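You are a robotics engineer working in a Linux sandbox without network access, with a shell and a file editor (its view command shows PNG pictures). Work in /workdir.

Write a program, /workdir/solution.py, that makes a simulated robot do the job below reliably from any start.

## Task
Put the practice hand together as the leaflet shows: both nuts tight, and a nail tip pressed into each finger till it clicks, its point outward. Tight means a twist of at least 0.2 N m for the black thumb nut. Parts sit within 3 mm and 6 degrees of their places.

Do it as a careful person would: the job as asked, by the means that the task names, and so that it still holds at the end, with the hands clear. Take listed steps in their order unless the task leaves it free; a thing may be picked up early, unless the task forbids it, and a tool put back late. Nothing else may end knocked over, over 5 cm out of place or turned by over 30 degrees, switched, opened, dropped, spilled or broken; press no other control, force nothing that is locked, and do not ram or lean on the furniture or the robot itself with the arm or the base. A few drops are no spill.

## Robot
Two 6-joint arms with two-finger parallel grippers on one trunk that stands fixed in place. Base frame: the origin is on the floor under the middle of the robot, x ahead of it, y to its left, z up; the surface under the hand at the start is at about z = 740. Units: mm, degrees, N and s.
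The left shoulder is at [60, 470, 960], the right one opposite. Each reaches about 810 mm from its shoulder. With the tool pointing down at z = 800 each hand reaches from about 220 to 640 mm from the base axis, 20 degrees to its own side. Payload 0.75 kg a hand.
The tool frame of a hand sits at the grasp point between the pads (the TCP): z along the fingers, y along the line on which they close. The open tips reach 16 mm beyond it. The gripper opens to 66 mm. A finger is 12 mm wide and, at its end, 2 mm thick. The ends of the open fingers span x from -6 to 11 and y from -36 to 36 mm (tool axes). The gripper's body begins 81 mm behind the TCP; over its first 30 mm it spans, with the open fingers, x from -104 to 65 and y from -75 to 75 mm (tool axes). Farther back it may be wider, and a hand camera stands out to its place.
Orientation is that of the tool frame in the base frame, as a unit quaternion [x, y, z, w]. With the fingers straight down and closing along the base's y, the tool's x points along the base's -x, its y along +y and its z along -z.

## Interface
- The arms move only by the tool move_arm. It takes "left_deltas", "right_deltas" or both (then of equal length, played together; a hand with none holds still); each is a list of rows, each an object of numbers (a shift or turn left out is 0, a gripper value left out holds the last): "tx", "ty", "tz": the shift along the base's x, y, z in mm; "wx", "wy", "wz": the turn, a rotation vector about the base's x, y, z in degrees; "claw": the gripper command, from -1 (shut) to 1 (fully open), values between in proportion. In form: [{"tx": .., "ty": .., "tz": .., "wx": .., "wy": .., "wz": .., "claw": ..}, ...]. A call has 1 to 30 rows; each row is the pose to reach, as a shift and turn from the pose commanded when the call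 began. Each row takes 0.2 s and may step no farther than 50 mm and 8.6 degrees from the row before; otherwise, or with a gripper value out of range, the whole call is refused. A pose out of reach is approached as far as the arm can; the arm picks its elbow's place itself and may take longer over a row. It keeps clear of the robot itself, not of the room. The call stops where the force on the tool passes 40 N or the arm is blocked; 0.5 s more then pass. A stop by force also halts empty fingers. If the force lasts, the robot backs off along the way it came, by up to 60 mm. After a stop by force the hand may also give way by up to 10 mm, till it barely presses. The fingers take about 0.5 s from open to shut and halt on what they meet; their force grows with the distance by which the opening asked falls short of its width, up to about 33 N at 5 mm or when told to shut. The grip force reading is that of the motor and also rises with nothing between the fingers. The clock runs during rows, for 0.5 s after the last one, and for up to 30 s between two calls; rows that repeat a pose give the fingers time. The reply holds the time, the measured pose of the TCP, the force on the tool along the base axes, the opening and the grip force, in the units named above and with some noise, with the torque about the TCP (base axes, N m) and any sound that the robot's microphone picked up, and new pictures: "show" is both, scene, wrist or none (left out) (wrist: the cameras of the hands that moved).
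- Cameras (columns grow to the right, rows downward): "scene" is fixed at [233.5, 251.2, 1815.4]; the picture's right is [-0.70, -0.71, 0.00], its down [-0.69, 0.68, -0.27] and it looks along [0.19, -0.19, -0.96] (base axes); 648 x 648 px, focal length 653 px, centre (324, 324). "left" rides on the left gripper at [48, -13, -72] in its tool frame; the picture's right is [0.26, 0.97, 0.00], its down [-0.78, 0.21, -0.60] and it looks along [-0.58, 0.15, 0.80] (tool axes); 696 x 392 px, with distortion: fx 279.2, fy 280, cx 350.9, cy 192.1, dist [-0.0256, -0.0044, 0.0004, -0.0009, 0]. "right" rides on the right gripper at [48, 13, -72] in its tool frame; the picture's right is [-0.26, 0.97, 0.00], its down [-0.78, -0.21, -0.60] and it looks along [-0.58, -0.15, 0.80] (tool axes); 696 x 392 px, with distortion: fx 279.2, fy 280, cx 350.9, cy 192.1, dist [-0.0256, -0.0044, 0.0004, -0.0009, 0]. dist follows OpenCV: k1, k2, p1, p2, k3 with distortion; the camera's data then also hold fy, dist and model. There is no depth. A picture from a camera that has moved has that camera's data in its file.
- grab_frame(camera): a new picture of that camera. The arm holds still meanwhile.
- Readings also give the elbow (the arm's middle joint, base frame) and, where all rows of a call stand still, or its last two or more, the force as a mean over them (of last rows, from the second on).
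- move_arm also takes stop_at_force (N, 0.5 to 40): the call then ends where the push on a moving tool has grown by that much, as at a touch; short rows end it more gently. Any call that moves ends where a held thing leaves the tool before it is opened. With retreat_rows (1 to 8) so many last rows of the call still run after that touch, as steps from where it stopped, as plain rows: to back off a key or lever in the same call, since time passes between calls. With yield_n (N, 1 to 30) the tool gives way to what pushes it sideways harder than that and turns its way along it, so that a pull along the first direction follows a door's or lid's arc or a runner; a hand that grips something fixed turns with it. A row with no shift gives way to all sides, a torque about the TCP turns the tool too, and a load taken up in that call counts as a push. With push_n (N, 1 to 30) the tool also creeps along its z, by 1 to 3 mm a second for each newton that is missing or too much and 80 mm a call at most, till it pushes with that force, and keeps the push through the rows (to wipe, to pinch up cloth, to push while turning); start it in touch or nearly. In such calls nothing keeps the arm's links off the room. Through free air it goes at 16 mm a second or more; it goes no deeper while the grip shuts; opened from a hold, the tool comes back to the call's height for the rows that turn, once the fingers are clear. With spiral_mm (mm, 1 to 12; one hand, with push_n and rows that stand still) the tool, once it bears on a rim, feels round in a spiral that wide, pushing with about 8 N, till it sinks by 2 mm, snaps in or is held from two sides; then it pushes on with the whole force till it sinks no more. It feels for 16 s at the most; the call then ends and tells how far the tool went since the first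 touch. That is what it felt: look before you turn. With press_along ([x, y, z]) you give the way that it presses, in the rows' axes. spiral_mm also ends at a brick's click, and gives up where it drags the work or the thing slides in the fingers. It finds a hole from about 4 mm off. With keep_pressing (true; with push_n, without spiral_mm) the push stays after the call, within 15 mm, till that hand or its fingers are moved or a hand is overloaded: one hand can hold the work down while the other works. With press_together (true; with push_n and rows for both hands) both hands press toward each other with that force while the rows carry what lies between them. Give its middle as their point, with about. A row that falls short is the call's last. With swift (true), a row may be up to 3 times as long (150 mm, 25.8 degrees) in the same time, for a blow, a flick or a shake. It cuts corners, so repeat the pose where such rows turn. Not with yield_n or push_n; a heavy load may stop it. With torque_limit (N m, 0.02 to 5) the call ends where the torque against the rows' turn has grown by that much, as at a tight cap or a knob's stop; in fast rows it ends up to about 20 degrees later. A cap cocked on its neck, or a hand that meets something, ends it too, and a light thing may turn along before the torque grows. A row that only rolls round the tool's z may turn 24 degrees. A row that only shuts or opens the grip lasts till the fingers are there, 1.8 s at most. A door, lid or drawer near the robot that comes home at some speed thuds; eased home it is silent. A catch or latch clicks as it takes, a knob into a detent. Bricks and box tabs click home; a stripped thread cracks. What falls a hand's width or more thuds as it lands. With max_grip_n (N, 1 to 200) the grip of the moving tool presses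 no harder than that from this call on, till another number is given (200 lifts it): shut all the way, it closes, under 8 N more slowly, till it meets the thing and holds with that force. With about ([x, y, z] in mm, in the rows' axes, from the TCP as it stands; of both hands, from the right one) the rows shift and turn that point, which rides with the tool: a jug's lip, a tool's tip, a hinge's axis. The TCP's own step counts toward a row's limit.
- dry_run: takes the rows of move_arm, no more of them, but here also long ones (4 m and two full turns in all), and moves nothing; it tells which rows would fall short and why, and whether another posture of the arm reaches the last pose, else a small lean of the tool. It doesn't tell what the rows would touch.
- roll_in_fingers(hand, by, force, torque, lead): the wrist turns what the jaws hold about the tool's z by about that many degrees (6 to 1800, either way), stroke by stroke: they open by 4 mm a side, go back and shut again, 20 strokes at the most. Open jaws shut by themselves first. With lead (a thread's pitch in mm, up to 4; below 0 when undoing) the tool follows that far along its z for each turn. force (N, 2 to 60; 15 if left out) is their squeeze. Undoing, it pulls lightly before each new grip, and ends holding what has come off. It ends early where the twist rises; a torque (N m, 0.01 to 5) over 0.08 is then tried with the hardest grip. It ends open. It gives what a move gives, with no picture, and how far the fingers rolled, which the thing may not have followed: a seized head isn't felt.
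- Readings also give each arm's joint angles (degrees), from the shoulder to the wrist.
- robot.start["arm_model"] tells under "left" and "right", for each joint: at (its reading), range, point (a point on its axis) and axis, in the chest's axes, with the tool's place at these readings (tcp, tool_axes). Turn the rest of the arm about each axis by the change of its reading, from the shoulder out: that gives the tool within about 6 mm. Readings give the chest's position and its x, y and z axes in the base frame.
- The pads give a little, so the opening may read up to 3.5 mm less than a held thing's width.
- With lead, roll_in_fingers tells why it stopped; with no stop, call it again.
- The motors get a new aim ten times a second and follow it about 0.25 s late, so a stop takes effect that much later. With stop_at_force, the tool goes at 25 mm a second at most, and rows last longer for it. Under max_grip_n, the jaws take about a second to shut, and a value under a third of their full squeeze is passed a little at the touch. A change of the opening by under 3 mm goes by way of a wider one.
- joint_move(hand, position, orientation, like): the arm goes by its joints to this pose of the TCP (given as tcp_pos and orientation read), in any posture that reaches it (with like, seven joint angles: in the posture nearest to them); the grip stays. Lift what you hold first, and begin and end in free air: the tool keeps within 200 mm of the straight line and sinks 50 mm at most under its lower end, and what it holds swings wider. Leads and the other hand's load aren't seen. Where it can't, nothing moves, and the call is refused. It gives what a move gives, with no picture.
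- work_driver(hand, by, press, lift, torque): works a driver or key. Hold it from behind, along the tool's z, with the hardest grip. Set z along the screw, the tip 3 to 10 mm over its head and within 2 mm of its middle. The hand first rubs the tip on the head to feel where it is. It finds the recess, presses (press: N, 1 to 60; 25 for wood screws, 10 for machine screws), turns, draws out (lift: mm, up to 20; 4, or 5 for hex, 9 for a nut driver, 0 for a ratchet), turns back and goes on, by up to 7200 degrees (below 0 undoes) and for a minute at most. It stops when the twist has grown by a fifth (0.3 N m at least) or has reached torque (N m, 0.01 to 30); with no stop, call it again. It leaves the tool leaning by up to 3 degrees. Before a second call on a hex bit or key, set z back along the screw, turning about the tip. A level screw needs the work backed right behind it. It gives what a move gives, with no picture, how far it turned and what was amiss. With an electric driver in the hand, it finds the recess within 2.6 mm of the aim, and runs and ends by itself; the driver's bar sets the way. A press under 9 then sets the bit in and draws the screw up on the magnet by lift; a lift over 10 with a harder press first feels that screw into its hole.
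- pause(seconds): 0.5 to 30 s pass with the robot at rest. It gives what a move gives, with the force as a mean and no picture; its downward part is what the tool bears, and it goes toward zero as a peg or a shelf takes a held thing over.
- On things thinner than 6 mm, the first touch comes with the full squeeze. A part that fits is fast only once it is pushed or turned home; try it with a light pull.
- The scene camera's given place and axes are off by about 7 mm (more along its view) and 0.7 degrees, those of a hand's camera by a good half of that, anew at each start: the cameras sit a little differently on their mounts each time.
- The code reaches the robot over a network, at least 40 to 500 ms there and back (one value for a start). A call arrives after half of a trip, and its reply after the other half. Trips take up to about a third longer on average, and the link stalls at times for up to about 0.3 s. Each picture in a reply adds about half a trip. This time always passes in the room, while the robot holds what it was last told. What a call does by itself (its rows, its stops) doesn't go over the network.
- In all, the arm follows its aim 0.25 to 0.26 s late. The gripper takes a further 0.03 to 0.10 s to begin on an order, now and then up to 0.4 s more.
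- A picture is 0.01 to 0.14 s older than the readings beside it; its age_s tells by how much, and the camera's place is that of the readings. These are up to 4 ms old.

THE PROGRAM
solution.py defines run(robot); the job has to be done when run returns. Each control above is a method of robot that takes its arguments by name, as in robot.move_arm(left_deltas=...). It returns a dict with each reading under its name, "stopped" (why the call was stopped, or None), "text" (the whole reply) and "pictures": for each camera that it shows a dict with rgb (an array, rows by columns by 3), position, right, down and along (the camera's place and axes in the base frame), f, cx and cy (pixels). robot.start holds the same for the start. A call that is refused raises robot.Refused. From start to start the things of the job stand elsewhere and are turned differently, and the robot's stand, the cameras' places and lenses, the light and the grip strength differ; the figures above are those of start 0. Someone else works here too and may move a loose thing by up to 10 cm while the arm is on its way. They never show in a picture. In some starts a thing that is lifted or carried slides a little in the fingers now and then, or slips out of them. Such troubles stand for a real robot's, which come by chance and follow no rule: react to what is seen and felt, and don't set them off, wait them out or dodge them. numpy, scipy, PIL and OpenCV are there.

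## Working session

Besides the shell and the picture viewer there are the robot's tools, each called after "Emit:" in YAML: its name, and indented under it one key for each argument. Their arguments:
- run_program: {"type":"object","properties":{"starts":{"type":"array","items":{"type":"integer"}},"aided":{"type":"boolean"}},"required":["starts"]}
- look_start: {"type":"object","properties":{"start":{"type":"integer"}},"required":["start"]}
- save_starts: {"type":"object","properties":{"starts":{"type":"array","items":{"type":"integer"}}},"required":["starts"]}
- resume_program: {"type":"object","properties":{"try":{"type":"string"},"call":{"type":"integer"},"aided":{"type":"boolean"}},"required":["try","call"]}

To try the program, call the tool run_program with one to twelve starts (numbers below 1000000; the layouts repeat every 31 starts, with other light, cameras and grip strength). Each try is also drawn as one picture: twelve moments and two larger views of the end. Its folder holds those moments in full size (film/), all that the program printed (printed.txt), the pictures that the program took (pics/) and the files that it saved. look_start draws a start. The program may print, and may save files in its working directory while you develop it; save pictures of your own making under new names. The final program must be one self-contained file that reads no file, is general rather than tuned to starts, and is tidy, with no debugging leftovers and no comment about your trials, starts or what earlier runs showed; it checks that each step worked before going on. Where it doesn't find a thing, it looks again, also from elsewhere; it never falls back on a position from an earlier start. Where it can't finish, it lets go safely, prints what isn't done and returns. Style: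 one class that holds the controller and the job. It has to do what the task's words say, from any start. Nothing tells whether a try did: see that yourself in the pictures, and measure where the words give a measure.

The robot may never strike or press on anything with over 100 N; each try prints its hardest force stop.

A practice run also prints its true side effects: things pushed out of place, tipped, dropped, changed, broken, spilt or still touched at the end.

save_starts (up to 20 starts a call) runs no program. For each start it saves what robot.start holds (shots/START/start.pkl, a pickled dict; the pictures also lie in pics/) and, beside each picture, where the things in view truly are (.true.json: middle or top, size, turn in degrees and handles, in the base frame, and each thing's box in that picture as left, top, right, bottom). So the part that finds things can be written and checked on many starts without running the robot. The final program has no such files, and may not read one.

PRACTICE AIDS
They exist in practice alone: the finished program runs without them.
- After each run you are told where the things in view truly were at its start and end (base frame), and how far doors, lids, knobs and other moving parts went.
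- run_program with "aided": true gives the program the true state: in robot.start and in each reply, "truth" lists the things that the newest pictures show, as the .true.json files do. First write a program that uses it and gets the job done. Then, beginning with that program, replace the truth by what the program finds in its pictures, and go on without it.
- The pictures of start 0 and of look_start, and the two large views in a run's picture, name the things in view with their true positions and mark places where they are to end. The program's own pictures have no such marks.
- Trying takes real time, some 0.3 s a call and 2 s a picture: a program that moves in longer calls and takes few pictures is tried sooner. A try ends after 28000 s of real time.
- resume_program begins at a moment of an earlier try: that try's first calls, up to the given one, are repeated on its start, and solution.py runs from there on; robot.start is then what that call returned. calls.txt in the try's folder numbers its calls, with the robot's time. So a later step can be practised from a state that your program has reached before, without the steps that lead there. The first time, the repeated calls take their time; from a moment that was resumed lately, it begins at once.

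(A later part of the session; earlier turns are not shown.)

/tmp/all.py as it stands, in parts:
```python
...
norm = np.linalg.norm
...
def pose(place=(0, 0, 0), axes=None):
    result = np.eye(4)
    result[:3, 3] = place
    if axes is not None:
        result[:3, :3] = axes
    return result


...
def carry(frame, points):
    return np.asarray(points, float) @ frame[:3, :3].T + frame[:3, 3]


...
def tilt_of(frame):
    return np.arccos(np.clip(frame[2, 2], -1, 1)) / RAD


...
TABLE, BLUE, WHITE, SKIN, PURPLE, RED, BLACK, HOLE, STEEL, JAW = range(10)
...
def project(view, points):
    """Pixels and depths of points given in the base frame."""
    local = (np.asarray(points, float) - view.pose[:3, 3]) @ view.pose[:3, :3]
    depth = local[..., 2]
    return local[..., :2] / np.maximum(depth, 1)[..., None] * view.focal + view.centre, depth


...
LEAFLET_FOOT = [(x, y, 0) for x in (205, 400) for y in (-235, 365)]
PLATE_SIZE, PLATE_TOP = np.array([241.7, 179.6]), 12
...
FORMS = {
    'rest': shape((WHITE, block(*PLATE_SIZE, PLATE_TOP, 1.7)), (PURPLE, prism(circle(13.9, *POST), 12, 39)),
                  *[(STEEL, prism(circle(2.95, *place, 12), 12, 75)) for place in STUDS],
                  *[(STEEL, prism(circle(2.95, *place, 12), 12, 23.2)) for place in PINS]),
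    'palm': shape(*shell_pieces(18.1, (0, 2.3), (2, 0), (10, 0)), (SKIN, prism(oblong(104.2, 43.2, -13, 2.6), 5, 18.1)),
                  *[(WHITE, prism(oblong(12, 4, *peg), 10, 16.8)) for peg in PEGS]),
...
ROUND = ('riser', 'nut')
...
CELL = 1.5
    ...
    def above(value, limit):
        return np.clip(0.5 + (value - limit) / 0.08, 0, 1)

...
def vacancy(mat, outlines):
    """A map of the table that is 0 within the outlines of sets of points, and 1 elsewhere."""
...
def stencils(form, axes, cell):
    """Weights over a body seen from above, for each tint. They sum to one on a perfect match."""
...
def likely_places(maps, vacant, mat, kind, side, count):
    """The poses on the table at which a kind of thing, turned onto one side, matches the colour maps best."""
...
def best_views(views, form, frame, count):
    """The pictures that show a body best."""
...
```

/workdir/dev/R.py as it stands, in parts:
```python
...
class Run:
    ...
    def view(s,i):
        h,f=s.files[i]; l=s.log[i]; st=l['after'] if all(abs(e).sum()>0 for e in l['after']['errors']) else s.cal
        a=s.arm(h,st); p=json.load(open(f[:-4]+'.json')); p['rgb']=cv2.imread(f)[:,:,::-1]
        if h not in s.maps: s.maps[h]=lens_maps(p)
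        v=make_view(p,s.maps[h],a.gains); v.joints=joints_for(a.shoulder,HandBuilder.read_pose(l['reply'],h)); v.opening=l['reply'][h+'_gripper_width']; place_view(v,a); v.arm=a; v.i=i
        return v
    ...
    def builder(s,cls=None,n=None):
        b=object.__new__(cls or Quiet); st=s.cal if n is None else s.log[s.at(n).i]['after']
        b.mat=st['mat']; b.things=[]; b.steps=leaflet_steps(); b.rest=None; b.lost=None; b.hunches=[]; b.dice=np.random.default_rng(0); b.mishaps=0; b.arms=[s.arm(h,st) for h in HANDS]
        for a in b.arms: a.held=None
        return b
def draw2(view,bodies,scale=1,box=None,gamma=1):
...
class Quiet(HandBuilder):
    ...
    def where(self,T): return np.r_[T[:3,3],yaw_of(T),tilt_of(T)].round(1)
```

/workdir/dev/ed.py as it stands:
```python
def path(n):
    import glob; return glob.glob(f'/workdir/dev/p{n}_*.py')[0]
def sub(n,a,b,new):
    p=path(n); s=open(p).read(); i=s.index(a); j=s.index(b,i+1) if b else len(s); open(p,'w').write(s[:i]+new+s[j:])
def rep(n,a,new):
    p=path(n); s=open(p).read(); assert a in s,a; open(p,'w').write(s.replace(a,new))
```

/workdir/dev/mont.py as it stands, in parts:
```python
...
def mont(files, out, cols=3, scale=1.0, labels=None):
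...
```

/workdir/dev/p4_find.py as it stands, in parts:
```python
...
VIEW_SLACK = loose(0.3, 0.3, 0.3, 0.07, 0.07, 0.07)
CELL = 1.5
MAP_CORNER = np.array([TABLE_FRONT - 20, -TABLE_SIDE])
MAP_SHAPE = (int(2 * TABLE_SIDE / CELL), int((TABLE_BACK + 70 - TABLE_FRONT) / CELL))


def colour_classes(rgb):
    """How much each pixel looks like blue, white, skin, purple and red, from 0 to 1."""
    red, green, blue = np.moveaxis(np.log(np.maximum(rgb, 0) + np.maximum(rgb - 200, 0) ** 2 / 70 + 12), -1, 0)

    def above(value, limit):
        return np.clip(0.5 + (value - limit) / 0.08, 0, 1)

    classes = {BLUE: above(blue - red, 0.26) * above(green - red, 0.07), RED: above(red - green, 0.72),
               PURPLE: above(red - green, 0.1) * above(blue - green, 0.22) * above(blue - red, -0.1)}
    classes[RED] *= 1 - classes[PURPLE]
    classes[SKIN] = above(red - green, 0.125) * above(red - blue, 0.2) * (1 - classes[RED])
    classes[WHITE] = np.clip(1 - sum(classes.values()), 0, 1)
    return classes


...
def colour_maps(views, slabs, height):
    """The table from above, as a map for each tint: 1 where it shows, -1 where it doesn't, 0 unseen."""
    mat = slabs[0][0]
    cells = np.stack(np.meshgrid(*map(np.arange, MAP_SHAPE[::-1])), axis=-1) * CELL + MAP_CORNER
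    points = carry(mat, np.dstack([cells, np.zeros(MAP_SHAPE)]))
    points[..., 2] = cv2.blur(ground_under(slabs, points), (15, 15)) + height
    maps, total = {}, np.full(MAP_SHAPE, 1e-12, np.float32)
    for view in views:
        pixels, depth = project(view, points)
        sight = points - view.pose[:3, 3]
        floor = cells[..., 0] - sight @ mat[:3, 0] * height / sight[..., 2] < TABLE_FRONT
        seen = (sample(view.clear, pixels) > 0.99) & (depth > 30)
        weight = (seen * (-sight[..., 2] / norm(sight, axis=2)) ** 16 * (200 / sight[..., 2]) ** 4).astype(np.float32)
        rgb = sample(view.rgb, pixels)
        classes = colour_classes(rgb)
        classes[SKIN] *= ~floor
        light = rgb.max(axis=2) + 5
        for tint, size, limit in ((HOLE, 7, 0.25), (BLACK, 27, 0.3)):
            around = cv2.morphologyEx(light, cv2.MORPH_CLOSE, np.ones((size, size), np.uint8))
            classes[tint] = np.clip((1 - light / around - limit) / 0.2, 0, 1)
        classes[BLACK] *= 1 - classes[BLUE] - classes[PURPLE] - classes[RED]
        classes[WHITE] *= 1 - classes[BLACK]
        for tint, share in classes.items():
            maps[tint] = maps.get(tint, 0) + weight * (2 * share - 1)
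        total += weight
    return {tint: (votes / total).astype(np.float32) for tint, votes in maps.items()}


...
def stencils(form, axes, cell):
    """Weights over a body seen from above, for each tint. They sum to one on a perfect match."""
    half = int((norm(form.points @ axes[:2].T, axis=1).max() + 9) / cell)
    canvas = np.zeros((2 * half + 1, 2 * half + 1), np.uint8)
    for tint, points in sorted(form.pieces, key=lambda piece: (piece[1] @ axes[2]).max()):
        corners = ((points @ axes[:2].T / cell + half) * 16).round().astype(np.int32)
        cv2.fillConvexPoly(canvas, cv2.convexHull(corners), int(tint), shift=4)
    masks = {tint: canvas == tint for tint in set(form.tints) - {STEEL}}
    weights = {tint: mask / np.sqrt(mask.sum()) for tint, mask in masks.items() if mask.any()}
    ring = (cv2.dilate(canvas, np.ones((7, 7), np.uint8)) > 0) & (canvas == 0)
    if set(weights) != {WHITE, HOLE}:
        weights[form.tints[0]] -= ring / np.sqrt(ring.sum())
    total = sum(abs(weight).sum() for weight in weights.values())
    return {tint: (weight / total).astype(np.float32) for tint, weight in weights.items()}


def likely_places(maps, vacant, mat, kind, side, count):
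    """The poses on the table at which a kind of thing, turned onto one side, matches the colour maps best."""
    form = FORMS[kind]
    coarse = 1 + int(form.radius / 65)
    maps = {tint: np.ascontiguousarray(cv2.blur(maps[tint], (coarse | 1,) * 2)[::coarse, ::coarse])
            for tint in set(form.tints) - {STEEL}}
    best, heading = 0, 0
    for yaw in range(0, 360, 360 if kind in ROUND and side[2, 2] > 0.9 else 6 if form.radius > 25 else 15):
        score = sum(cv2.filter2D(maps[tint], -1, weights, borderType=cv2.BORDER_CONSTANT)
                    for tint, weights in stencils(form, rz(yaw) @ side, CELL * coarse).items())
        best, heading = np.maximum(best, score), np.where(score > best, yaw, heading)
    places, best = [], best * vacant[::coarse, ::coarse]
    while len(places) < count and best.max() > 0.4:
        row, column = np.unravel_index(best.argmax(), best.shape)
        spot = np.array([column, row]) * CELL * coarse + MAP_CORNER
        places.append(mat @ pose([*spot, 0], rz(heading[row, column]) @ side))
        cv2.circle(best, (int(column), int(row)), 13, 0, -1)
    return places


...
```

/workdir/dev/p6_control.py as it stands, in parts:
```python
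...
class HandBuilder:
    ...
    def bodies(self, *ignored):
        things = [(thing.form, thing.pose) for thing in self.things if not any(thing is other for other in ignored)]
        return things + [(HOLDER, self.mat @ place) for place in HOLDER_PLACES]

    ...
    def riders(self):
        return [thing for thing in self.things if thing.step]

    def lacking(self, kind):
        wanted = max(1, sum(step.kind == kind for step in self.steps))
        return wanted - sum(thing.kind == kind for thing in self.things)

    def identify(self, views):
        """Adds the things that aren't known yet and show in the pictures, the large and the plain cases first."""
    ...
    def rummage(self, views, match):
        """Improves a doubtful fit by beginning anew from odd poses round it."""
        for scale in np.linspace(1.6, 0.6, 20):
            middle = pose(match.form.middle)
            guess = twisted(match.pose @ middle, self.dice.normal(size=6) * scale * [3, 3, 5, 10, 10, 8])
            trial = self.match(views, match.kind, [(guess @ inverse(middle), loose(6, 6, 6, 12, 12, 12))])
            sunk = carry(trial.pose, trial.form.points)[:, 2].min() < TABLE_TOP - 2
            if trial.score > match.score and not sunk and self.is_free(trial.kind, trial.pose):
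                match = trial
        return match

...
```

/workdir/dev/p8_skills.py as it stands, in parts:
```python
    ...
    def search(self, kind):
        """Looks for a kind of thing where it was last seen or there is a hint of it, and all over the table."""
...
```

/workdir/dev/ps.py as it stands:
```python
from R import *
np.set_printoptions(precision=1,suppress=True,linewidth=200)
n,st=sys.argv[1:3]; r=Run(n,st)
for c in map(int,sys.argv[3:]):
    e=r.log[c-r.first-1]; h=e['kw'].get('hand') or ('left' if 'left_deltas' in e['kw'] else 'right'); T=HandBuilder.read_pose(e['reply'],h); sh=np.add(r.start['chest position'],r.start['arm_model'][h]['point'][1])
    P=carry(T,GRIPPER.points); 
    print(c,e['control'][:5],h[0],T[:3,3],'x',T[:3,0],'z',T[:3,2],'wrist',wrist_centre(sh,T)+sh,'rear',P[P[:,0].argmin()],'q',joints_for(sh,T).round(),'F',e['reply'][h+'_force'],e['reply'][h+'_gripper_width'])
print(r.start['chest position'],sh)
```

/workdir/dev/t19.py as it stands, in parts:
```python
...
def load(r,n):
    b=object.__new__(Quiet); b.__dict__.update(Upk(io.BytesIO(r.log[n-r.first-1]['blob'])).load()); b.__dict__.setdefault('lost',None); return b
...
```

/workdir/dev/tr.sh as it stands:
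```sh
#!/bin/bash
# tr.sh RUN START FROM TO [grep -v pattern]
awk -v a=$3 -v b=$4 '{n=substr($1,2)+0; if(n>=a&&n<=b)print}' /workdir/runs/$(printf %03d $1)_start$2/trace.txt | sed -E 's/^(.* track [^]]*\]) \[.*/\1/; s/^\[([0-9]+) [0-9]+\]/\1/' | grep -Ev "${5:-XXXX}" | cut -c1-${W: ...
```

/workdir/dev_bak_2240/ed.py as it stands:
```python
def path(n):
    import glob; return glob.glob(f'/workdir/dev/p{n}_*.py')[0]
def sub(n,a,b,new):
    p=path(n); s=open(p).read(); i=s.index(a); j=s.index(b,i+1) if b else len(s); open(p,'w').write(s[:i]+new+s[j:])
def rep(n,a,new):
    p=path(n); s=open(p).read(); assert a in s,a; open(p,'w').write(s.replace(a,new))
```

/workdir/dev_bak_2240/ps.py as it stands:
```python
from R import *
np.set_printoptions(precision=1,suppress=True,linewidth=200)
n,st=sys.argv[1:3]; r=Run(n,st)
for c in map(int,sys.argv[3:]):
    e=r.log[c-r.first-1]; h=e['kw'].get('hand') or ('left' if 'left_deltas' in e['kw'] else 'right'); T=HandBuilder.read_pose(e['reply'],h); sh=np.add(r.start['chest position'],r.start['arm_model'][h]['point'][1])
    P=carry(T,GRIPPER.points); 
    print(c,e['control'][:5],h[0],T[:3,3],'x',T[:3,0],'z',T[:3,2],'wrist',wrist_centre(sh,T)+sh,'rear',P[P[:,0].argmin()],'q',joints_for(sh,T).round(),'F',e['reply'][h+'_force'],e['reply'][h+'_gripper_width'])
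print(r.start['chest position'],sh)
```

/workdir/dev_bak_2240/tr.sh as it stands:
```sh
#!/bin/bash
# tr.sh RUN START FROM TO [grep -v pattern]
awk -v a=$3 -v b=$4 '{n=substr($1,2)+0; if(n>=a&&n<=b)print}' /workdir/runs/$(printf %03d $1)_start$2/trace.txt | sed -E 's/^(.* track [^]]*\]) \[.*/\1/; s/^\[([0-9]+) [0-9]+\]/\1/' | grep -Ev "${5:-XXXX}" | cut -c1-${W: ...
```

```bash
cd /workdir/dev; python3 ps.py 28 17 236 239 240 241 | cut -c1-220; python3 ps.py 28 25 312 313 317 318| cut -c1-220; W=200 bash tr.sh 28 28 520 546 'track'; python3 ps.py 28 28 545 546 547 548 549 555 557 558 562 | cut -c1-220; python3 - <<'EOF'
from R import *
r=Run(28,28)
for c in (548,557,558,562): print(r.log[c-1]['reply']['right_joint angles'])
print(r.start['arm_model']['right']['range'])
EOF
```

```text
236 move_ l [402.1 323.1 796.4] x [-0.9 -0.5  0. ] z [ 0. -0. -1.] wrist [400.  328.3 996. ] rear [308.  361.5 919.4] q [-23.  22. 116.  -2.  41. -50.] F [0.3, 0.4, 3.0] 65.9
239 move_ l [406.7 321.4 779.3] x [-0.9 -0.5  0. ] z [ 0. -0. -1.] wrist [406.3 324.6 979. ] rear [313.8 359.1 903.5] q [-23.  25. 115.  -1.  40. -50.] F [-12.7, 6.4, 24.4] 64.4
240 move_ l [407.  321.1 779.1] x [-0.9 -0.5  0. ] z [ 0. -0. -1.] wrist [406.6 324.3 978.8] rear [314.1 358.6 903.3] q [-23.  25. 114.  -1.  40. -50.] F [-16.8, 8.6, 31.9] 64.8
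241 move_ l [407.3 320.6 779.5] x [-0.9 -0.5  0. ] z [ 0. -0. -1.] wrist [407.3 323.9 979.2] rear [314.5 358.  903.9] q [-23.  25. 114.  -1.  40. -50.] F [-1.0, 0.6, 5.8] 65.9
[-0.1, 0.0, 960.1] [ 59.9 470.  960.1]
312 move_ l [282.2 446.3 963.6] x [-1.  0.  0.] z [-0.  0. -1.] wrist [ 288.5  441.8 1163.1] rear [ 200.   411.8 1025.5] q [ -7. -21. 130.   1.  73.  -5.] F [2.0, -0.9, -0.6] 66.0
313 move_ r [ 275.8 -373.6  811.4] x [ 0.2 -0.9  0.5] z [ 0.5 -0.4 -0.8] wrist [ 182.8 -303.7  973.7] rear [ 135.4 -265.8  838.3] q [ 54.   6. 151. -62.  41.   2.] F [1.4, 1.0, 3.7] 65.7
317 move_ r [ 276.5 -373.6  811.3] x [ 0.2 -0.9  0.5] z [ 0.5 -0.4 -0.8] wrist [ 184.9 -303.5  974.3] rear [ 136.2 -265.9  839.2] q [ 53.   6. 151. -61.  41.   0.] F [0.1, 2.1, 3.1] 65.7
318 joint r [ 276.  -375.2  811.4] x [ 0.2 -0.9  0.5] z [ 0.5 -0.4 -0.8] wrist [ 184.5 -303.3  973.7] rear [ 136.4 -266.3  838.3] q [ 53.   7. 151. -61.  42.   1.] F [-0.8, -0.4, -2.1] 65.7
[-0.1, -0.0, 959.9] [  59.9 -470.   959.9]
526 approach [2.1 1.1 -7.6] [-0.2 0.7 -2.9] [-1.2 0.3 -1.8] [-0.9 -0.1 -0.4] [-0.3 0.2 0.2]
527 closed 24.7 26.3 [-0.27 -0.35 0.55 -0.29 0.23 0.04]
536 TROUBLE the rear nut has shifted in the jaws
544 MOVE rear nut 3.0 right [0. 0. 6.] [-17. -41. -43.] [455.3 106.9 807.3 100.1 0.1] 
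545 move_ r [ 410.6 -381.   798.6] x [-0.5  0.5 -0.7] z [ 0.5 -0.4 -0.7] wrist [ 303.7 -295.8  944.2] rear [ 259.9 -353.1  843.1] q [ 36.  22. 132. -77.  42. 144.] F [0.6, 0.6, 1.8] 65.8
546 move_ r [ 410.5 -381.   798.6] x [-0.5  0.5 -0.7] z [ 0.5 -0.4 -0.7] wrist [ 303.6 -295.8  944.2] rear [ 259.8 -353.1  843.1] q [ 36.  22. 132. -77.  42. 144.] F [1.0, 1.7, 3.3] 65.8
547 move_ r [ 417.2 -395.1  784.6] x [-0.6  0.5 -0.7] z [ 0.5 -0.4 -0.7] wrist [ 312.7 -311.1  932.6] rear [ 267.2 -368.4  832.3] q [ 32.  25. 132. -82.  40. 146.] F [0.5, 1.6, 2.4] 36.7
548 move_ r [ 420.8 -392.1  772.1] x [-0.6  0.5 -0.7] z [ 0.5 -0.4 -0.7] wrist [ 316.1 -308.2  920. ] rear [ 270.8 -365.9  819.8] q [ 32.  27. 131. -84.  40. 148.] F [-3.8, -1.4, 4.0] 36.7
549 move_ r [ 426.3 -402.9  772.8] x [-0.6  0.5 -0.7] z [ 0.5 -0.4 -0.7] wrist [ 322.2 -317.4  920.2] rear [ 276.4 -375.   820.1] q [ 30.  27. 131. -85.  39. 148.] F [-3.5, -0.6, 1.9] 36.7
555 move_ r [ 438.6 -391.2  800.4] x [ 0.2  0.8 -0.6] z [-0.1 -0.6 -0.8] wrist [ 455.  -271.3  959.3] rear [ 352.9 -408.7  924.3] q [ 27.  36.  98. -32.  72. 146.] F [-4.0, -3.3, 1.8] 65.8
557 move_ r [ 453.4 -368.6  817.4] x [ 0.2  0.8 -0.6] z [-0.  -0.6 -0.8] wrist [ 459.7 -257.1  983. ] rear [ 363.1 -395.   936.3] q [ 28.  35.  94. -30.  73. 144.] F [0.2, 0.9, -2.8] 65.8
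558 move_ r [ 452.8 -428.9  903.6] x [ 0.2  1.  -0.1] z [ 0.1 -0.1 -1. ] wrist [ 436.7 -412.2 1101.9] rear [ 351.2 -508.3 1027.9] q [  9.  11. 107.  -6.  58. 112.] F [5.7, 2.2, -1.2] 65.8
562 move_ r [ 476.2 -428.1  907.4] x [ 0.2  1.  -0. ] z [ 0.2 -0.1 -1. ] wrist [ 434.3 -416.4 1102.3] rear [ 361.1 -512.2 1015.8] q [  8.  11. 108.  -7.  50. 111.] F [6.8, 1.8, -1.5] 65.8
[0.0, -0.1, 960.1] [  60.  -470.1  960.1]
[32.3, 27.5, 0.0, 130.5, 96.8, -39.8, -32.2]
[28.1, 34.8, 0.0, 94.4, 149.9, -72.6, -36.0]
[8.7, 11.1, 0.0, 106.9, 173.7, -58.3, -68.5]
[8.1, 10.6, 0.0, 107.6, 173.5, -50.4, -69.3]
[[-175.0, 175.0], [-104.0, 70.0], [0.0, 0.0], [2.0, 178.0], [-175.0, 175.0], [-105.0, 126.0], [-175.0, 175.0]]
```

```bash
cd /workdir/dev; python3 - <<'EOF'
from R import *
r=Run(28,28)
for c in range(527,546,1):
    e=r.log[c-1]; j=e['reply']['right_joint angles']
    if c<532 or j[5]<25: print(c,e['control'],j,e['reply']['right_tcp_pos'],e['reply']['time_s'],e['kw'].get('right_deltas',[0])[-1])
    if j[5]<0: break
EOF
W=200 bash tr.sh 28 34 170 187 'track|appr'; W=200 bash tr.sh 28 24 57 320 'track|appr|closed|calib|found (nail|.*finger|thumb|nut|dome|palm|bol|rest)'
```

```text
527 move_arm [14.2, 31.1, 0.0, 126.0, 74.8, 40.4, -146.2] [369.3, -263.3, 756.4] 858.0 1
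528 move_arm [14.2, 27.3, 0.0, 126.6, 71.5, 41.5, -141.7] [369.5, -262.3, 777.1] 859.7 6
529 move_arm [57.7, 51.9, 0.0, 57.4, -5.2, 24.9, 2.3] [440.4, 116.7, 859.6] 864.0 18
530 move_arm [57.7, 51.9, 0.0, 57.4, -5.2, 24.9, 2.3] [440.4, 116.7, 859.6] 864.7 1
531 move_arm [57.1, 58.0, 0.0, 40.0, -2.8, 35.5, 1.0] [460.2, 138.1, 890.0] 866.6 5
545 move_arm [35.5, 22.4, 0.0, 131.9, 102.7, -42.4, -35.9] [410.6, -381.0, 798.6] 891.9 20
176 enter [0.67 -0.1 63.66] [-2.6 3.1 0.5]
177 press 3 [0.67 -0.1 63.66] -> [-0.01 0.67 61.48] [2.2 -1. 2.] 25.2
179 in [-0.22 -0.74 56.41] [-0.09 0.13 -0.36] [0.8 -1.5 2.1] 25.2
180 seated [0.85 -0.07 0.77]
185 final 0.93 [0.11 0.37 -0.16 -0.29 -0.06 0.]
185 TROUBLE the riser is out of reach
187 TROUBLE the riser is out of reach
64 found riser 0.77 [326.7 5.3 744.2 14.9 21.]
72 found riser 0.76 [400.4 65.1 765.1 14.5 38.5]
72 DRAG [482. 19. 179.] 81.7 [399. 25. -91.] 1.2
72 MOVE ~riser 0.1 right [0. 0. 8.] [0. 0. 45.] [501.4 -161. 746. -0.8 0.] relay
89 DRAG [482. 19. 179.] 81.7 [399. 25. -91.] 1.2
89 MOVE rest 50.0 left [82 -40 16] 8 [405.2 -16.5 746. -158.3 0.1]
89 TROUBLE the rest cannot be pulled nearer
91 DRAG [482. 19. 179.] 81.7 [399. 25. -91.] 1.2
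91 MOVE rest 50.1 left [82 -40 16] 8 [405.2 -16.5 746. -158.3 0.1]
91 TROUBLE the rest cannot be pulled nearer
93 DRAG [482. 19. 179.] 81.7 [399. 25. -91.] 1.2
93 MOVE rest 50.2 left [82 -40 16] 8 [405.2 -16.5 746. -158.3 0.1]
93 TROUBLE the rest cannot be pulled nearer
95 DRAG [482. 19. 179.] 81.7 [399. 25. -91.] 1.2
95 MOVE rest 0.4 left [-2 -70 24] 10 [383.8 -3.7 745.9 -149.8 0.1]
105 TEXT heard: thud
111 dragged 0.97 [-7.33 -0.44 -3.37]
111 DRAG [376. -4. -153.] 28.2 [399. 25. -91.] 1.2
111 MOVE ~palm 0.4 left [0. 2.6 12.5] [0. -10. 0.] [585.8 512.8 740. -0.8 0.] relay
128 DRAG [376. -4. -153.] 28.2 [399. 25. -91.] 1.2
128 MOVE rest 0.4 left [-93 10 24] 10 [380.3 91.1 745.9 -122. 0.1]
143 dragged 0.98 [-6.23 -3.77 1.16]
143 DRAG [374. 87. -121.] 22.6 [399. 25. -91.] 1.2
143 MOVE rest 0.2 right [82 -40 16] 8 [415.8 33. 746.2 -93.7 0.1]
159 dragged 0.97 [6.07 -7.12 1.18]
159 DRAG [422. 26. -92.] 2.0 [399. 25. -91.] 1.2
159 MOVE rear riser 0.2 left [0. 0. 8.] [-0. -0. -105.] [436. 118.3 757.8 57.5 0.] 
163 TROUBLE the riser is not where it was
248 MOVE rear riser 2.6 right [0. 0. 8.] [-53. 7. 157.] [436. 118.3 757.8 87.5 0.] 
250 TROUBLE the riser is not where it was
259 found riser 0.95 [492.9 -238.5 746.1 0.2 0.]
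289 found riser 0.71 [693.3 95.3 765.1 16.1 56.9]
289 MOVE rear riser 2.5 right [0. 0. 8.] [34. 26. -101.] [436. 118.3 757.8 -2.5 0.] 
304 enter [0.15 -0.17 63.88] [-5.5 -7.1 1.4]
305 press 3 [0.15 -0.17 63.88] -> [-0.39 -0.4 61.23] [1.6 3.4 2.] 26.4
307 in [-0.58 0.32 54.28] [0.02 -0.06 0.31] [-1. -0.8 0.6] 26.4
309 press 3 [0.54 0.92 2.1] -> [0.65 0.22 0.28] [3. 2.8 5.2] 26.4
309 seated [0.65 0.22 0.28]
314 final 0.96 [0.45 -0.02 0.6 0.25 0.35 -0.03]
314 TROUBLE the riser is out of reach
316 TROUBLE the riser is out of reach
318 TROUBLE the riser is out of reach
320 TROUBLE the riser is out of reach
```

```bash
cd /workdir/dev; grep -h "found riser" ../runs/028_start*/trace.txt | awk '{print $1,$5,$NF}' | tr '\n' ';'; echo; grep "found riser" ../runs/028_start34/trace.txt; cat t13.py t25.py; python3 - <<'EOF'
from R import *
ims=[]
for st,P in ((24,(285,-20,750)),(34,(297,370,750))):
    r=Run(28,st); vs=[r.view(i) for i in r.idx[:24]]
    for v in best_views(vs,FORMS['riser'],pose(P),3):
        c=project(v,np.array(P,float))[0]
        ims.append(draw2(v,[],2,(int(c[0])-110,int(c[1])-90,220,180),1))
mont(ims,'/workdir/v/a.png',3,1)
EOF
```

```text
[55 0.95 14.5];[55 0.94 0.1];[72 0.98 0.];[72 0.97 0.1];[211 0.93 0.];[58 0.88 0.1];[58 0.86 0.];[80 0.94 0.1];[57 0.95 0.1];[57 0.88 0.1];[57 0.92 0.];[57 0.88 0.];[64 0.77 21.];[72 0.76 38.5];[259 0.95 0.];[289 0.71 56.9];[57 0.79 0.];[57 0.79 0.1];[56 0.89 0.1];[56 0.86 0.];[56 0.95 0.];[56 0.95 0.1];[55 0.98 0.];[55 0.94 0.];[55 0.93 0.];[55 0.89 23.4];[57 0.95 20.7];[65 0.76 24.1];
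[57 113] found riser 0.95 [307.4 237.1 744.9 0.6 20.7]
[65 158] found riser 0.76 [689.2 -124.2 744.6 17.9 24.1]
from R import *
import time
for a in sys.argv[1:]:
    n,st=a.split(':'); r=Run(n,st); b=r.builder(); last=max(i for i in r.idx if not all(abs(e).sum()>0 for e in r.log[i]['before']['errors'])); vs=[r.view(i) for i in r.idx if i<=last]
    b.say=lambda *a:0; t=time.time(); b.identify(vs)
    print(a,round(time.time()-t),' '.join(f"{t.kind[:3]}{t.score*100:.0f}"+(f"/{tilt_of(t.pose):.0f}" if tilt_of(t.pose)>3 else '') for t in b.things),[k for k in FORMS if b.lacking(k)])
from R import *
n,st=sys.argv[1:3]; r=Run(n,st); b=r.builder(); last=max(i for i in r.idx if not all(abs(e).sum()>0 for e in r.log[i]['before']['errors'])); vs=[r.view(i) for i in r.idx if i<=last]
om=b.matches
def mm(views,maps,kind,side):
    f=om(views,maps,kind,side)
    if kind in sys.argv[3:]: print(kind,round(tilt_of(side)),[(round(float(m.score),2),*map(int,b.where(m.pose)[[0,1,3,4]])) for m in f if m.score>0.5])
    return f
b.matches=mm; b.say=lambda *a:0; b.identify(vs)
```

View /workdir/v/a.png

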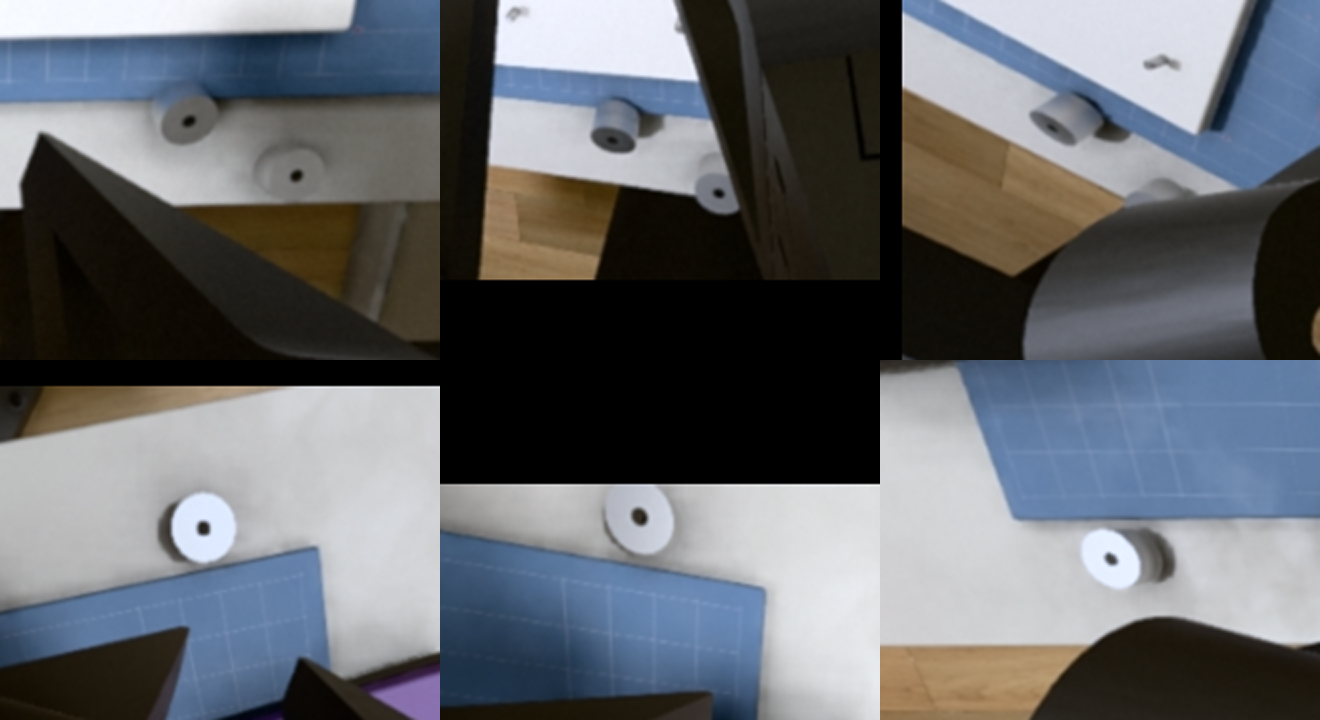

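```bash
cd /workdir/dev; python3 t25.py 28 34 riser; python3 t25.py 28 24 riser; cat > t31.py <<'EOF'
from R import *
n,st=sys.argv[1:3]; r=Run(n,st); b=r.builder(); last=max(i for i in r.idx if not all(abs(e).sum()>0 for e in r.log[i]['before']['errors'])); vs=[r.view(i) for i in r.idx if i<=last]
om=b.matches
def mm(views,maps,kind,side):
    if kind=='riser' and side[2,2]>.9:
        taken = [carry(frame, points) for other, frame in b.bodies(*b.riders()) for _, points in other.pieces if kind != 'nail' and np.ptp(points[:, 0]) < PLATE_SIZE[0] - 1]
        vac=vacancy(b.mat, taken + [carry(b.mat, LEAFLET_FOOT)])
        print([p[:2,3].round() for p in likely_places(maps,vac,b.mat,kind,side,25)])
        sc=sum(cv2.filter2D(maps[t],-1,w) for t,w in stencils(FORMS[kind],side,CELL).items())
        cv2.imwrite('/workdir/v/a.png',np.vstack([(np.clip(m,-1,1).T*127+128) for m in (maps[WHITE],maps[HOLE],np.maximum(sc,0)*2-1)]).astype(np.uint8).repeat(2,0).repeat(2,1))
    return om(views,maps,kind,side)
b.matches=mm; b.say=lambda *a:0; b.identify(vs); print(b.where(b.mat))
EOF
python3 t31.py 28 34
```

```text
riser 0 [(0.96, 307, 236, 0, 20)]
riser 90 []
riser 0 []
riser 90 []
[array([389., -33.]), array([298., 240.]), array([389.,  74.]), array([ 666., -137.]), array([283., 346.]), array([ 669., -112.]), array([ 662., -166.]), array([671., -92.]), array([494.,  18.]), array([ 607., -409.]), array([396.,  55.]), array([396., -11.]), array([ 602., -593.]), array([ 284., -601.]), array([ 305., -600.]), array([ 326., -600.]), array([ 347., -599.]), array([ 368., -599.]), array([ 389., -598.]), array([ 410., -598.]), array([ 431., -597.]), array([ 452., -597.]), array([ 473., -596.]), array([ 494., -596.]), array([ 515., -595.])]
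[464.7  30.2 746.    1.3   0. ]
```

View /workdir/v/a.png

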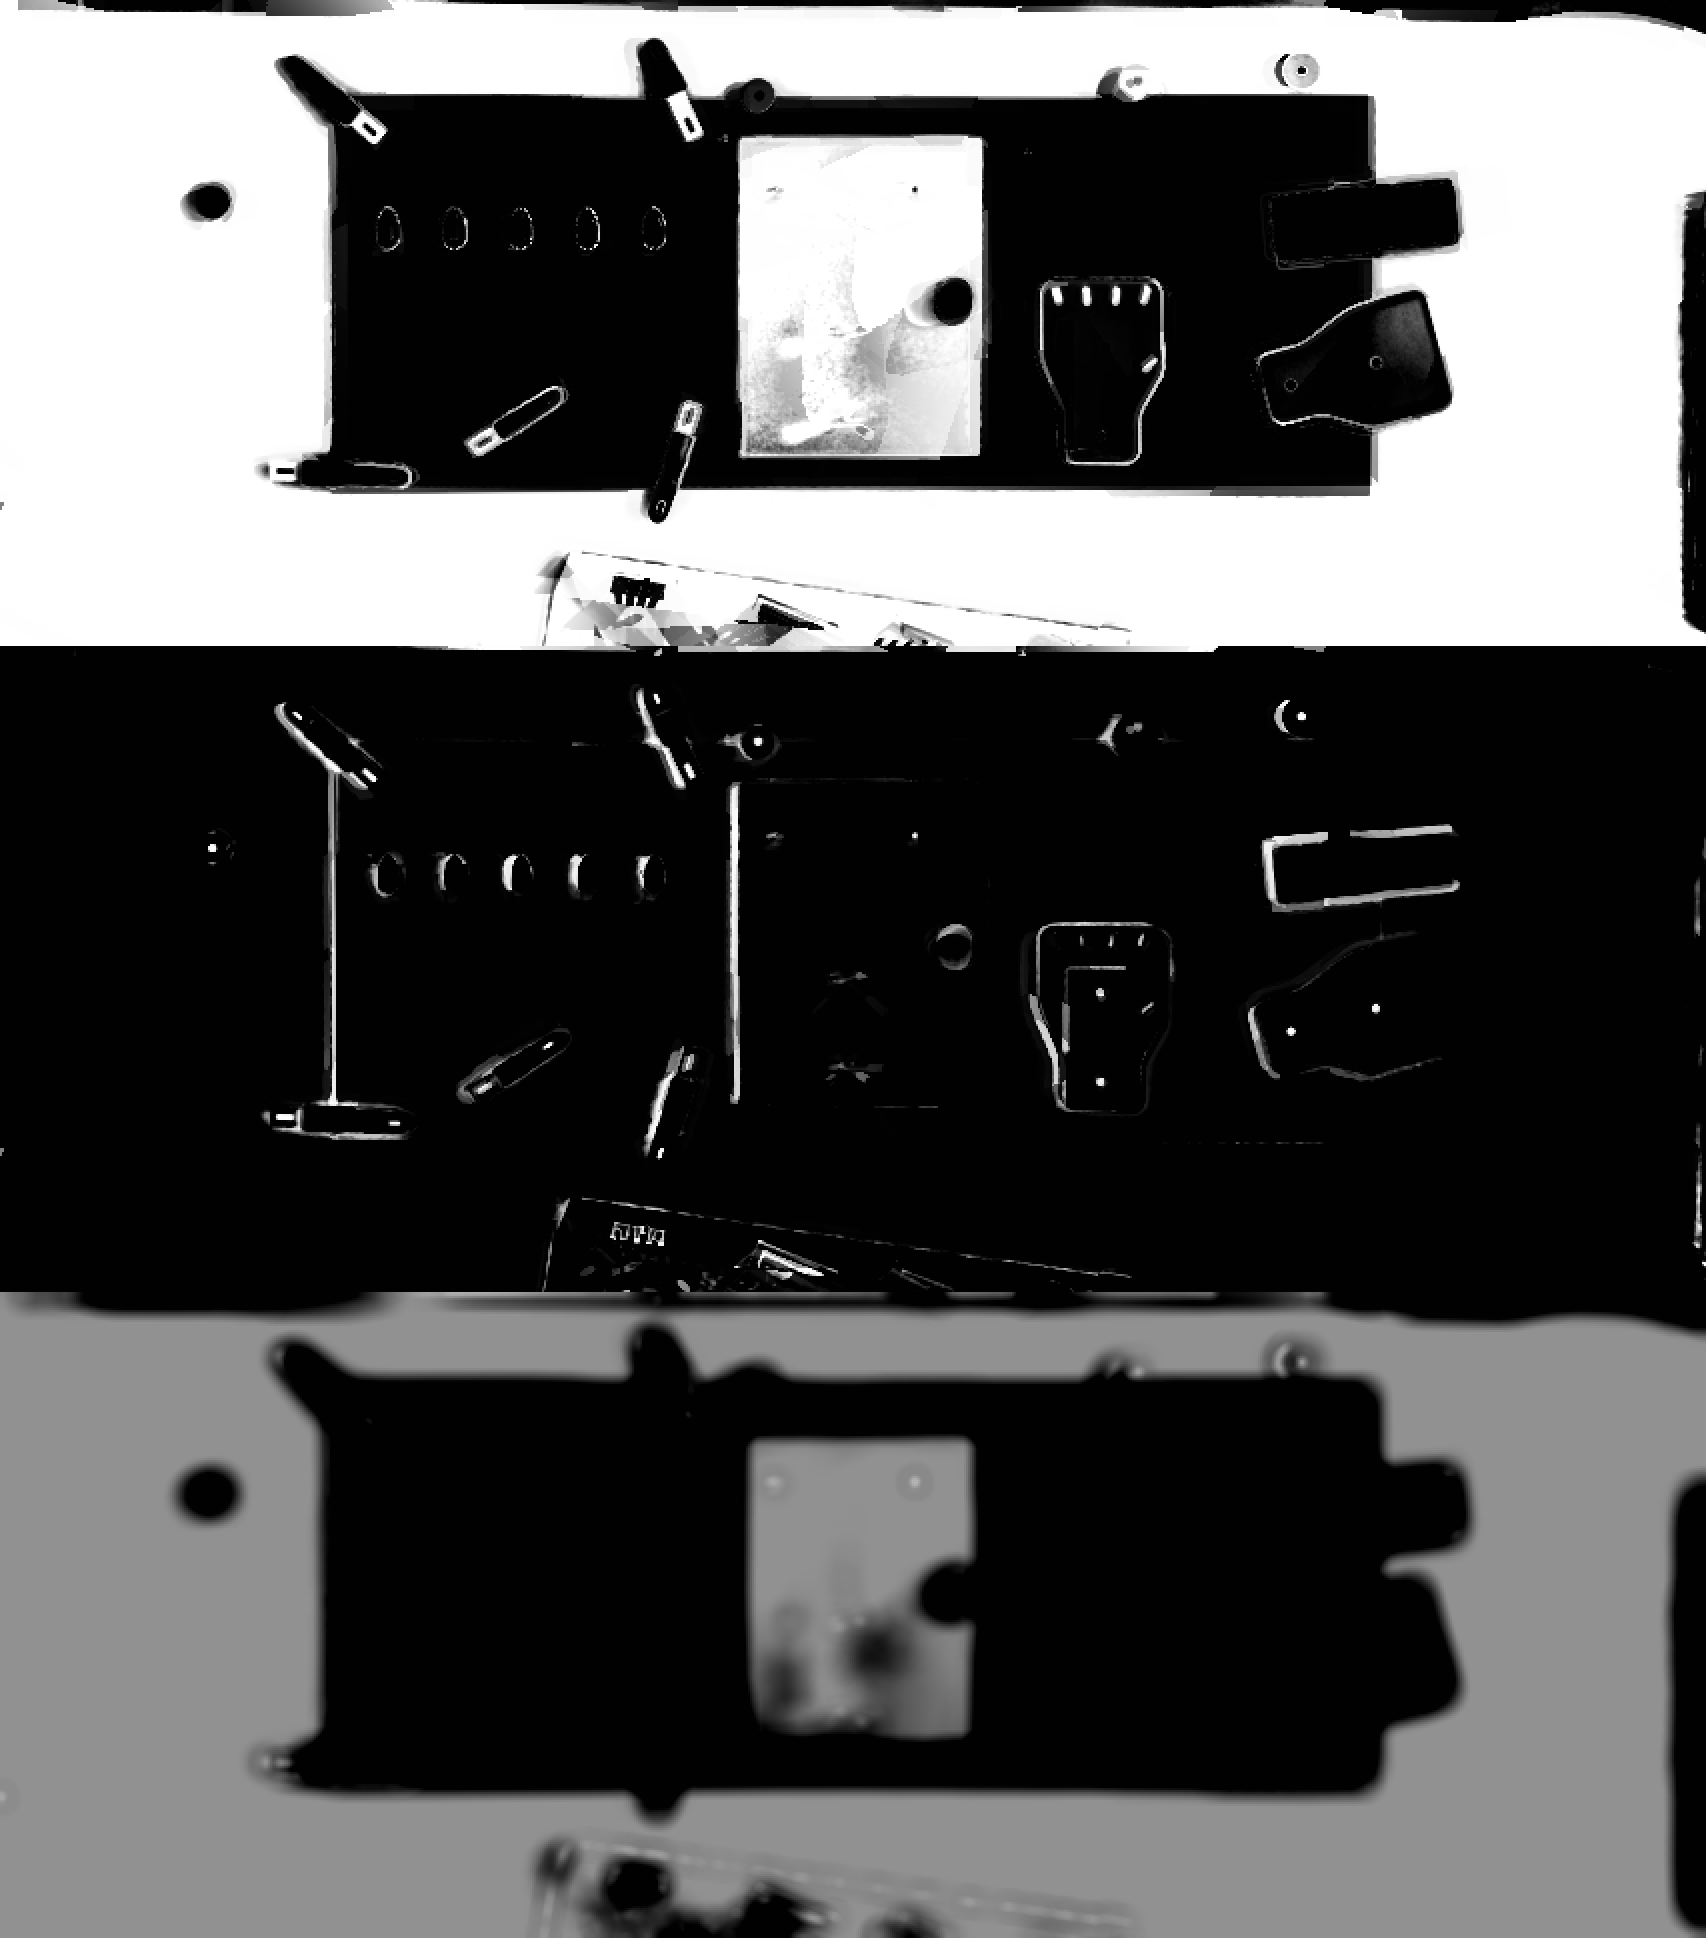

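```bash
cd /workdir/dev; cat c5.py | head -20; ls ../shots | tr '\n' ' '; python3 - <<'EOF'
from ed import *
rep(4,"""        for tint, size, limit in ((HOLE, 7, 0.25), (BLACK, 27, 0.3)):
            around = cv2.morphologyEx(light, cv2.MORPH_CLOSE, np.ones((size, size), np.uint8))
""","""        for tint, brushes, limit in ((HOLE, STROKES, 0.25), (BLACK, [np.ones((27, 27))], 0.3)):
            around = np.min([cv2.morphologyEx(light, cv2.MORPH_CLOSE, np.uint8(brush)) for brush in brushes], axis=0)
""")
rep(4,"CELL = 1.5\n","CELL = 1.5\n# A hole is a dark spot that a short stroke bridges in every direction.\nSTROKES = [np.ones((11, 1)), np.ones((1, 11)), np.eye(9), np.eye(9)[::-1]]\n")
rep(4,"""    if set(weights) != {WHITE, HOLE}:
        weights[form.tints[0]] -= ring / np.sqrt(ring.sum())
""","""    if form is FORMS['riser'] and axes[2, 2] > 0.9:
        weights[HOLE] *= 2.5
    else:
        weights[form.tints[0]] -= ring / np.sqrt(ring.sum())
""")
rep(4,"""    classes = {BLUE: above(blue - red, 0.26) * above(green - red, 0.07), RED: above(red - green, 0.72),
               PURPLE:""","""    classes = {BLUE: above(blue - red, 0.26) * above(green - red, 0.07) * above(5.4, red),
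               RED: above(red - green, 0.72),
               PURPLE:""")
rep(4,"best.max() > 0.4:","best.max() > (0.28 if kind == 'riser' else 0.4):")
rep(6,"""            sunk = carry(""","""            # A small round outline is easily matched by chance.
            trial.score -= 0.18 * (trial.kind in ROUND)
            sunk = carry(""")
EOF
cat > t32.py <<'EOF'
# offline identify benchmark vs truth: t32.py RUNS...
from R import *
import re,time
from multiprocessing import Pool
NM={'riser':'riser','bolster':'bolster','palm':'palm','practice thumb':'thumb','medium':'medium finger','long':'long finger','short':'short finger','domed':'dome','nut':'nut','nail tip':'nail','hand rest':'rest'}
def truth(st):
    out=[]
    for f in glob.glob(f'/workdir/shots/{int(st)%31}/pics/*scene*.true.json'):
        d=json.load(open(f)); d=d['things'] if isinstance(d,dict) else d
        for t in d:
            k=[v for n,v in NM.items() if n in t['name']]
            if k: out.append((k[0],np.array(t['middle'])))
    return out
def one(a):
    n,st=a; r=Run(n,st); b=r.builder(); last=max(i for i in r.idx if not all(abs(e).sum()>0 for e in r.log[i]['before']['errors'])); vs=[r.view(i) for i in r.idx if i<=last]
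    b.say=lambda *a:0; t=time.time(); b.identify(vs); T=truth(st)
    s=''
    for t in b.things:
        d=min([norm((carry(t.pose,t.form.middle)-p)[:2]) for k,p in T if k==t.kind] or [99])
        if t.kind in ROUND or t.score<.8: s+=f" {t.kind[:3]}{t.score*100:.0f}"+(f"/{tilt_of(t.pose):.0f}" if tilt_of(t.pose)>3 else '')+(f'?{t.pose[:2,3].round()}' if d>16 else '')
    return f'{n}:{st}'+s+' '+' '.join(k.upper() for k in FORMS if b.lacking(k))
if __name__=='__main__':
    A=[tuple(n.split(':')) for n in sys.argv[1:] if ':' in n]+[(n,re.search(r'start(\d+)',d).group(1)) for n in sys.argv[1:] if ':' not in n for d in sorted(glob.glob(f'/workdir/runs/{int(n):03d}_start*/trace.txt'))]
    with Pool(2,maxtasksperchild=2) as p:
        for s in p.imap(one,A): print(s)
EOF
python3 t32.py 24 26 28
```

```text
from V import *
import json
def truth(s):
    th={}
    for c in ['scene','left','right']:
        for t in json.load(open(f'/workdir/shots/{s}/pics/000_{c}.true.json'))['things']: th[(t['name'],tuple(t['centre']))]=t
    return list(th.values())
def matpose(s):
    n=max([t for t in truth(s) if 'nail' in t['name']],key=lambda t:t['centre'][1])
    return flat(*n['centre'][:2],740,n['yaw']+90)@flat(50,150,0)
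if __name__=='__main__':
  ims=[]
  for s in range(31):
    p=pickle.load(open(f'/workdir/shots/{s}/start.pkl','rb'))['pictures']['scene']
    v=make_view(p,lens_maps(p),white_balance(p['rgb']))
    im=np.clip(overhead(v,matpose(s)@flat(0,0,0,-90),-700,750,-260,330,0,3.2)[0],0,255).astype(np.uint8)[:,:,::-1].copy()
    im[int((330-230)/3.2),::3]=(0,0,255); im[int((330+208)/3.2),::3]=(0,0,255); im[::3,int((700+650)/3.2)]=(0,0,255)
    ims.append(im)
    far=[]
    for t in truth(s):
0 1 10 11 12 13 14 15 16 17 18 19 2 20 21 22 23 24 25 26 27 28 29 3 30 4 5 6 7 8 9 multiprocessing.pool.RemoteTraceback: 
"""
Traceback (most recent call last):
  File "/workdir/dev/t32.py", line 16, in one
    b.say=lambda *a:0; t=time.time(); b.identify(vs); T=truth(st)
                                                        ~~~~~^^^^
  File "/workdir/dev/t32.py", line 12, in truth
    if k: out.append((k[0],np.array(t['middle'])))
                                    ~^^^^^^^^^^
KeyError: 'middle'
"""

The above exception was the direct cause of the following exception:

Traceback (most recent call last):
  File "/workdir/dev/t32.py", line 25, in <module>
    for s in p.imap(one,A): print(s)
             ~~~~~~^^^^^^^
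KeyError: 'middle'
```

```bash
cd /workdir/dev; sed -i "s/t\['middle'\]/t['centre']/; s/\*scene\*.true.json/*.true.json/; s/if d>16/if d>30/" t32.py; python3 t32.py 24 26 28
```

```text
24:1 bol71 nut96 ris94 nut92 ris90 
24:147 nut93/9 nut89?[ 592. -186.] ris86?[418. 291.] ris85?[623. 226.] 
24:16 ris95/24 ris94 nut93 nut91 
24:19 nut94 nut77 ris75/15 ris72/14 
24:2 ris96 ris93 nut86 nut83 
24:7 ris96 ris94 nut94 nut88 
26:10 nut94 nut90/38 ris89 ris84 
26:11 bol78 ris95 ris87 nut83 nut76 
26:12 nut98 nut95 ris93 ris92 
26:13 nut96 ris95 ris89 nut76/83 
26:14 ris97/20 ris96 nut94 nut88/8 
26:3 pal79 ris93/21 ris92 nut92 nut76/9 
26:32 nut95 ris92 nut92 ris91 
26:38 bol77 nut98 ris95 ris93 nut91 
26:4 nut93 ris92 nut86 ris83 
26:46 nut98 nut95 ris94 ris81 
26:6 nut88 nut88 ris86 ris82 
26:9 nut95 nut88 ris86 ris69 
28:17 bol78 ris95/15 ris93 nut88 nut87 
28:18 nut93 ris92 ris91 nut85?[ 339. -375.] 
28:20 ris90 ris85 nut83 nut82 
28:21 ris94 nut91 nut90 ris88 
28:22 bol79/3?[425. 390.] nut97 nut92 ris90 ris88 
28:24 nut95/40 ris93/22 ris89 nut87 
28:25 nut98 nut97 ris82 ris80 DOME
28:26 nut94 ris88 ris86 nut82 
28:27 nut99 ris94 ris94 nut93 
28:28 ris98 ris93 nut88 NUT NAIL
28:30 pal80 nut97 nut95 ris94 ris89/23 
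28:34 ris96/21 nut95 ris93 nut88 
```

```bash
cd /workdir/dev; grep -E "found (dome)" ../runs/028_start25/trace.txt; grep -E "found (nut|nail)" ../runs/028_start28/trace.txt; python3 t25.py 28 25 dome | cut -c1-300; python3 t25.py 28 28 nut nail | cut -c1-250; python3 - <<'EOF'
from R import *
ims=[]
for st,P in ((25,(520,424,750)),(28,(440,-400,750))):
    r=Run(28,st); vs=[r.view(i) for i in r.idx[:24]]
    for v in best_views(vs,FORMS['riser'],pose(P),3):
        c=project(v,np.array(P,float))[0]
        ims.append(draw2(v,[],2,(int(c[0])-110,int(c[1])-90,220,180),1))
mont(ims,'/workdir/v/a.png',3,1)
EOF
```

```text
[109 275] found dome 0.96 [537.3 418.3 745.4 50.9 3.8]
[55 99] found nail 0.99 [454.5 -338.1 758.1 179.5 0.]
[55 99] found nail 0.99 [455.6 -188.4 758. 179.2 0.]
[55 99] found nail 0.99 [454.9 -288.4 758.1 179.6 0.]
[55 99] found nail 0.98 [455.3 -238.4 758. 179.1 0.1]
[55 99] found nail 0.95 [454.2 -388. 758.2 179.6 0.]
[55 99] found nut 0.77 [423.4 -427.1 745.4 -0.6 0.]
[62 149] found nut 0.75 [330.9 -80.1 739.9 -2.3 0.]
dome 0 [(0.74, 550, 206, 179, 0)]
nut 0 [(0.88, 423, -426, -1, 0)]
nail 0 [(0.99, 455, -188, 179, 0), (0.89, 454, -387, 179, 0), (0.98, 455, -288, 179, 0), (0.96, 454, -338, 179, 0), (0.97, 455, -238, 179, 0)]
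nut 90 []
nail 22 []
nail 40 []
nail 46 []
nail 46 []
nail 180 []
```

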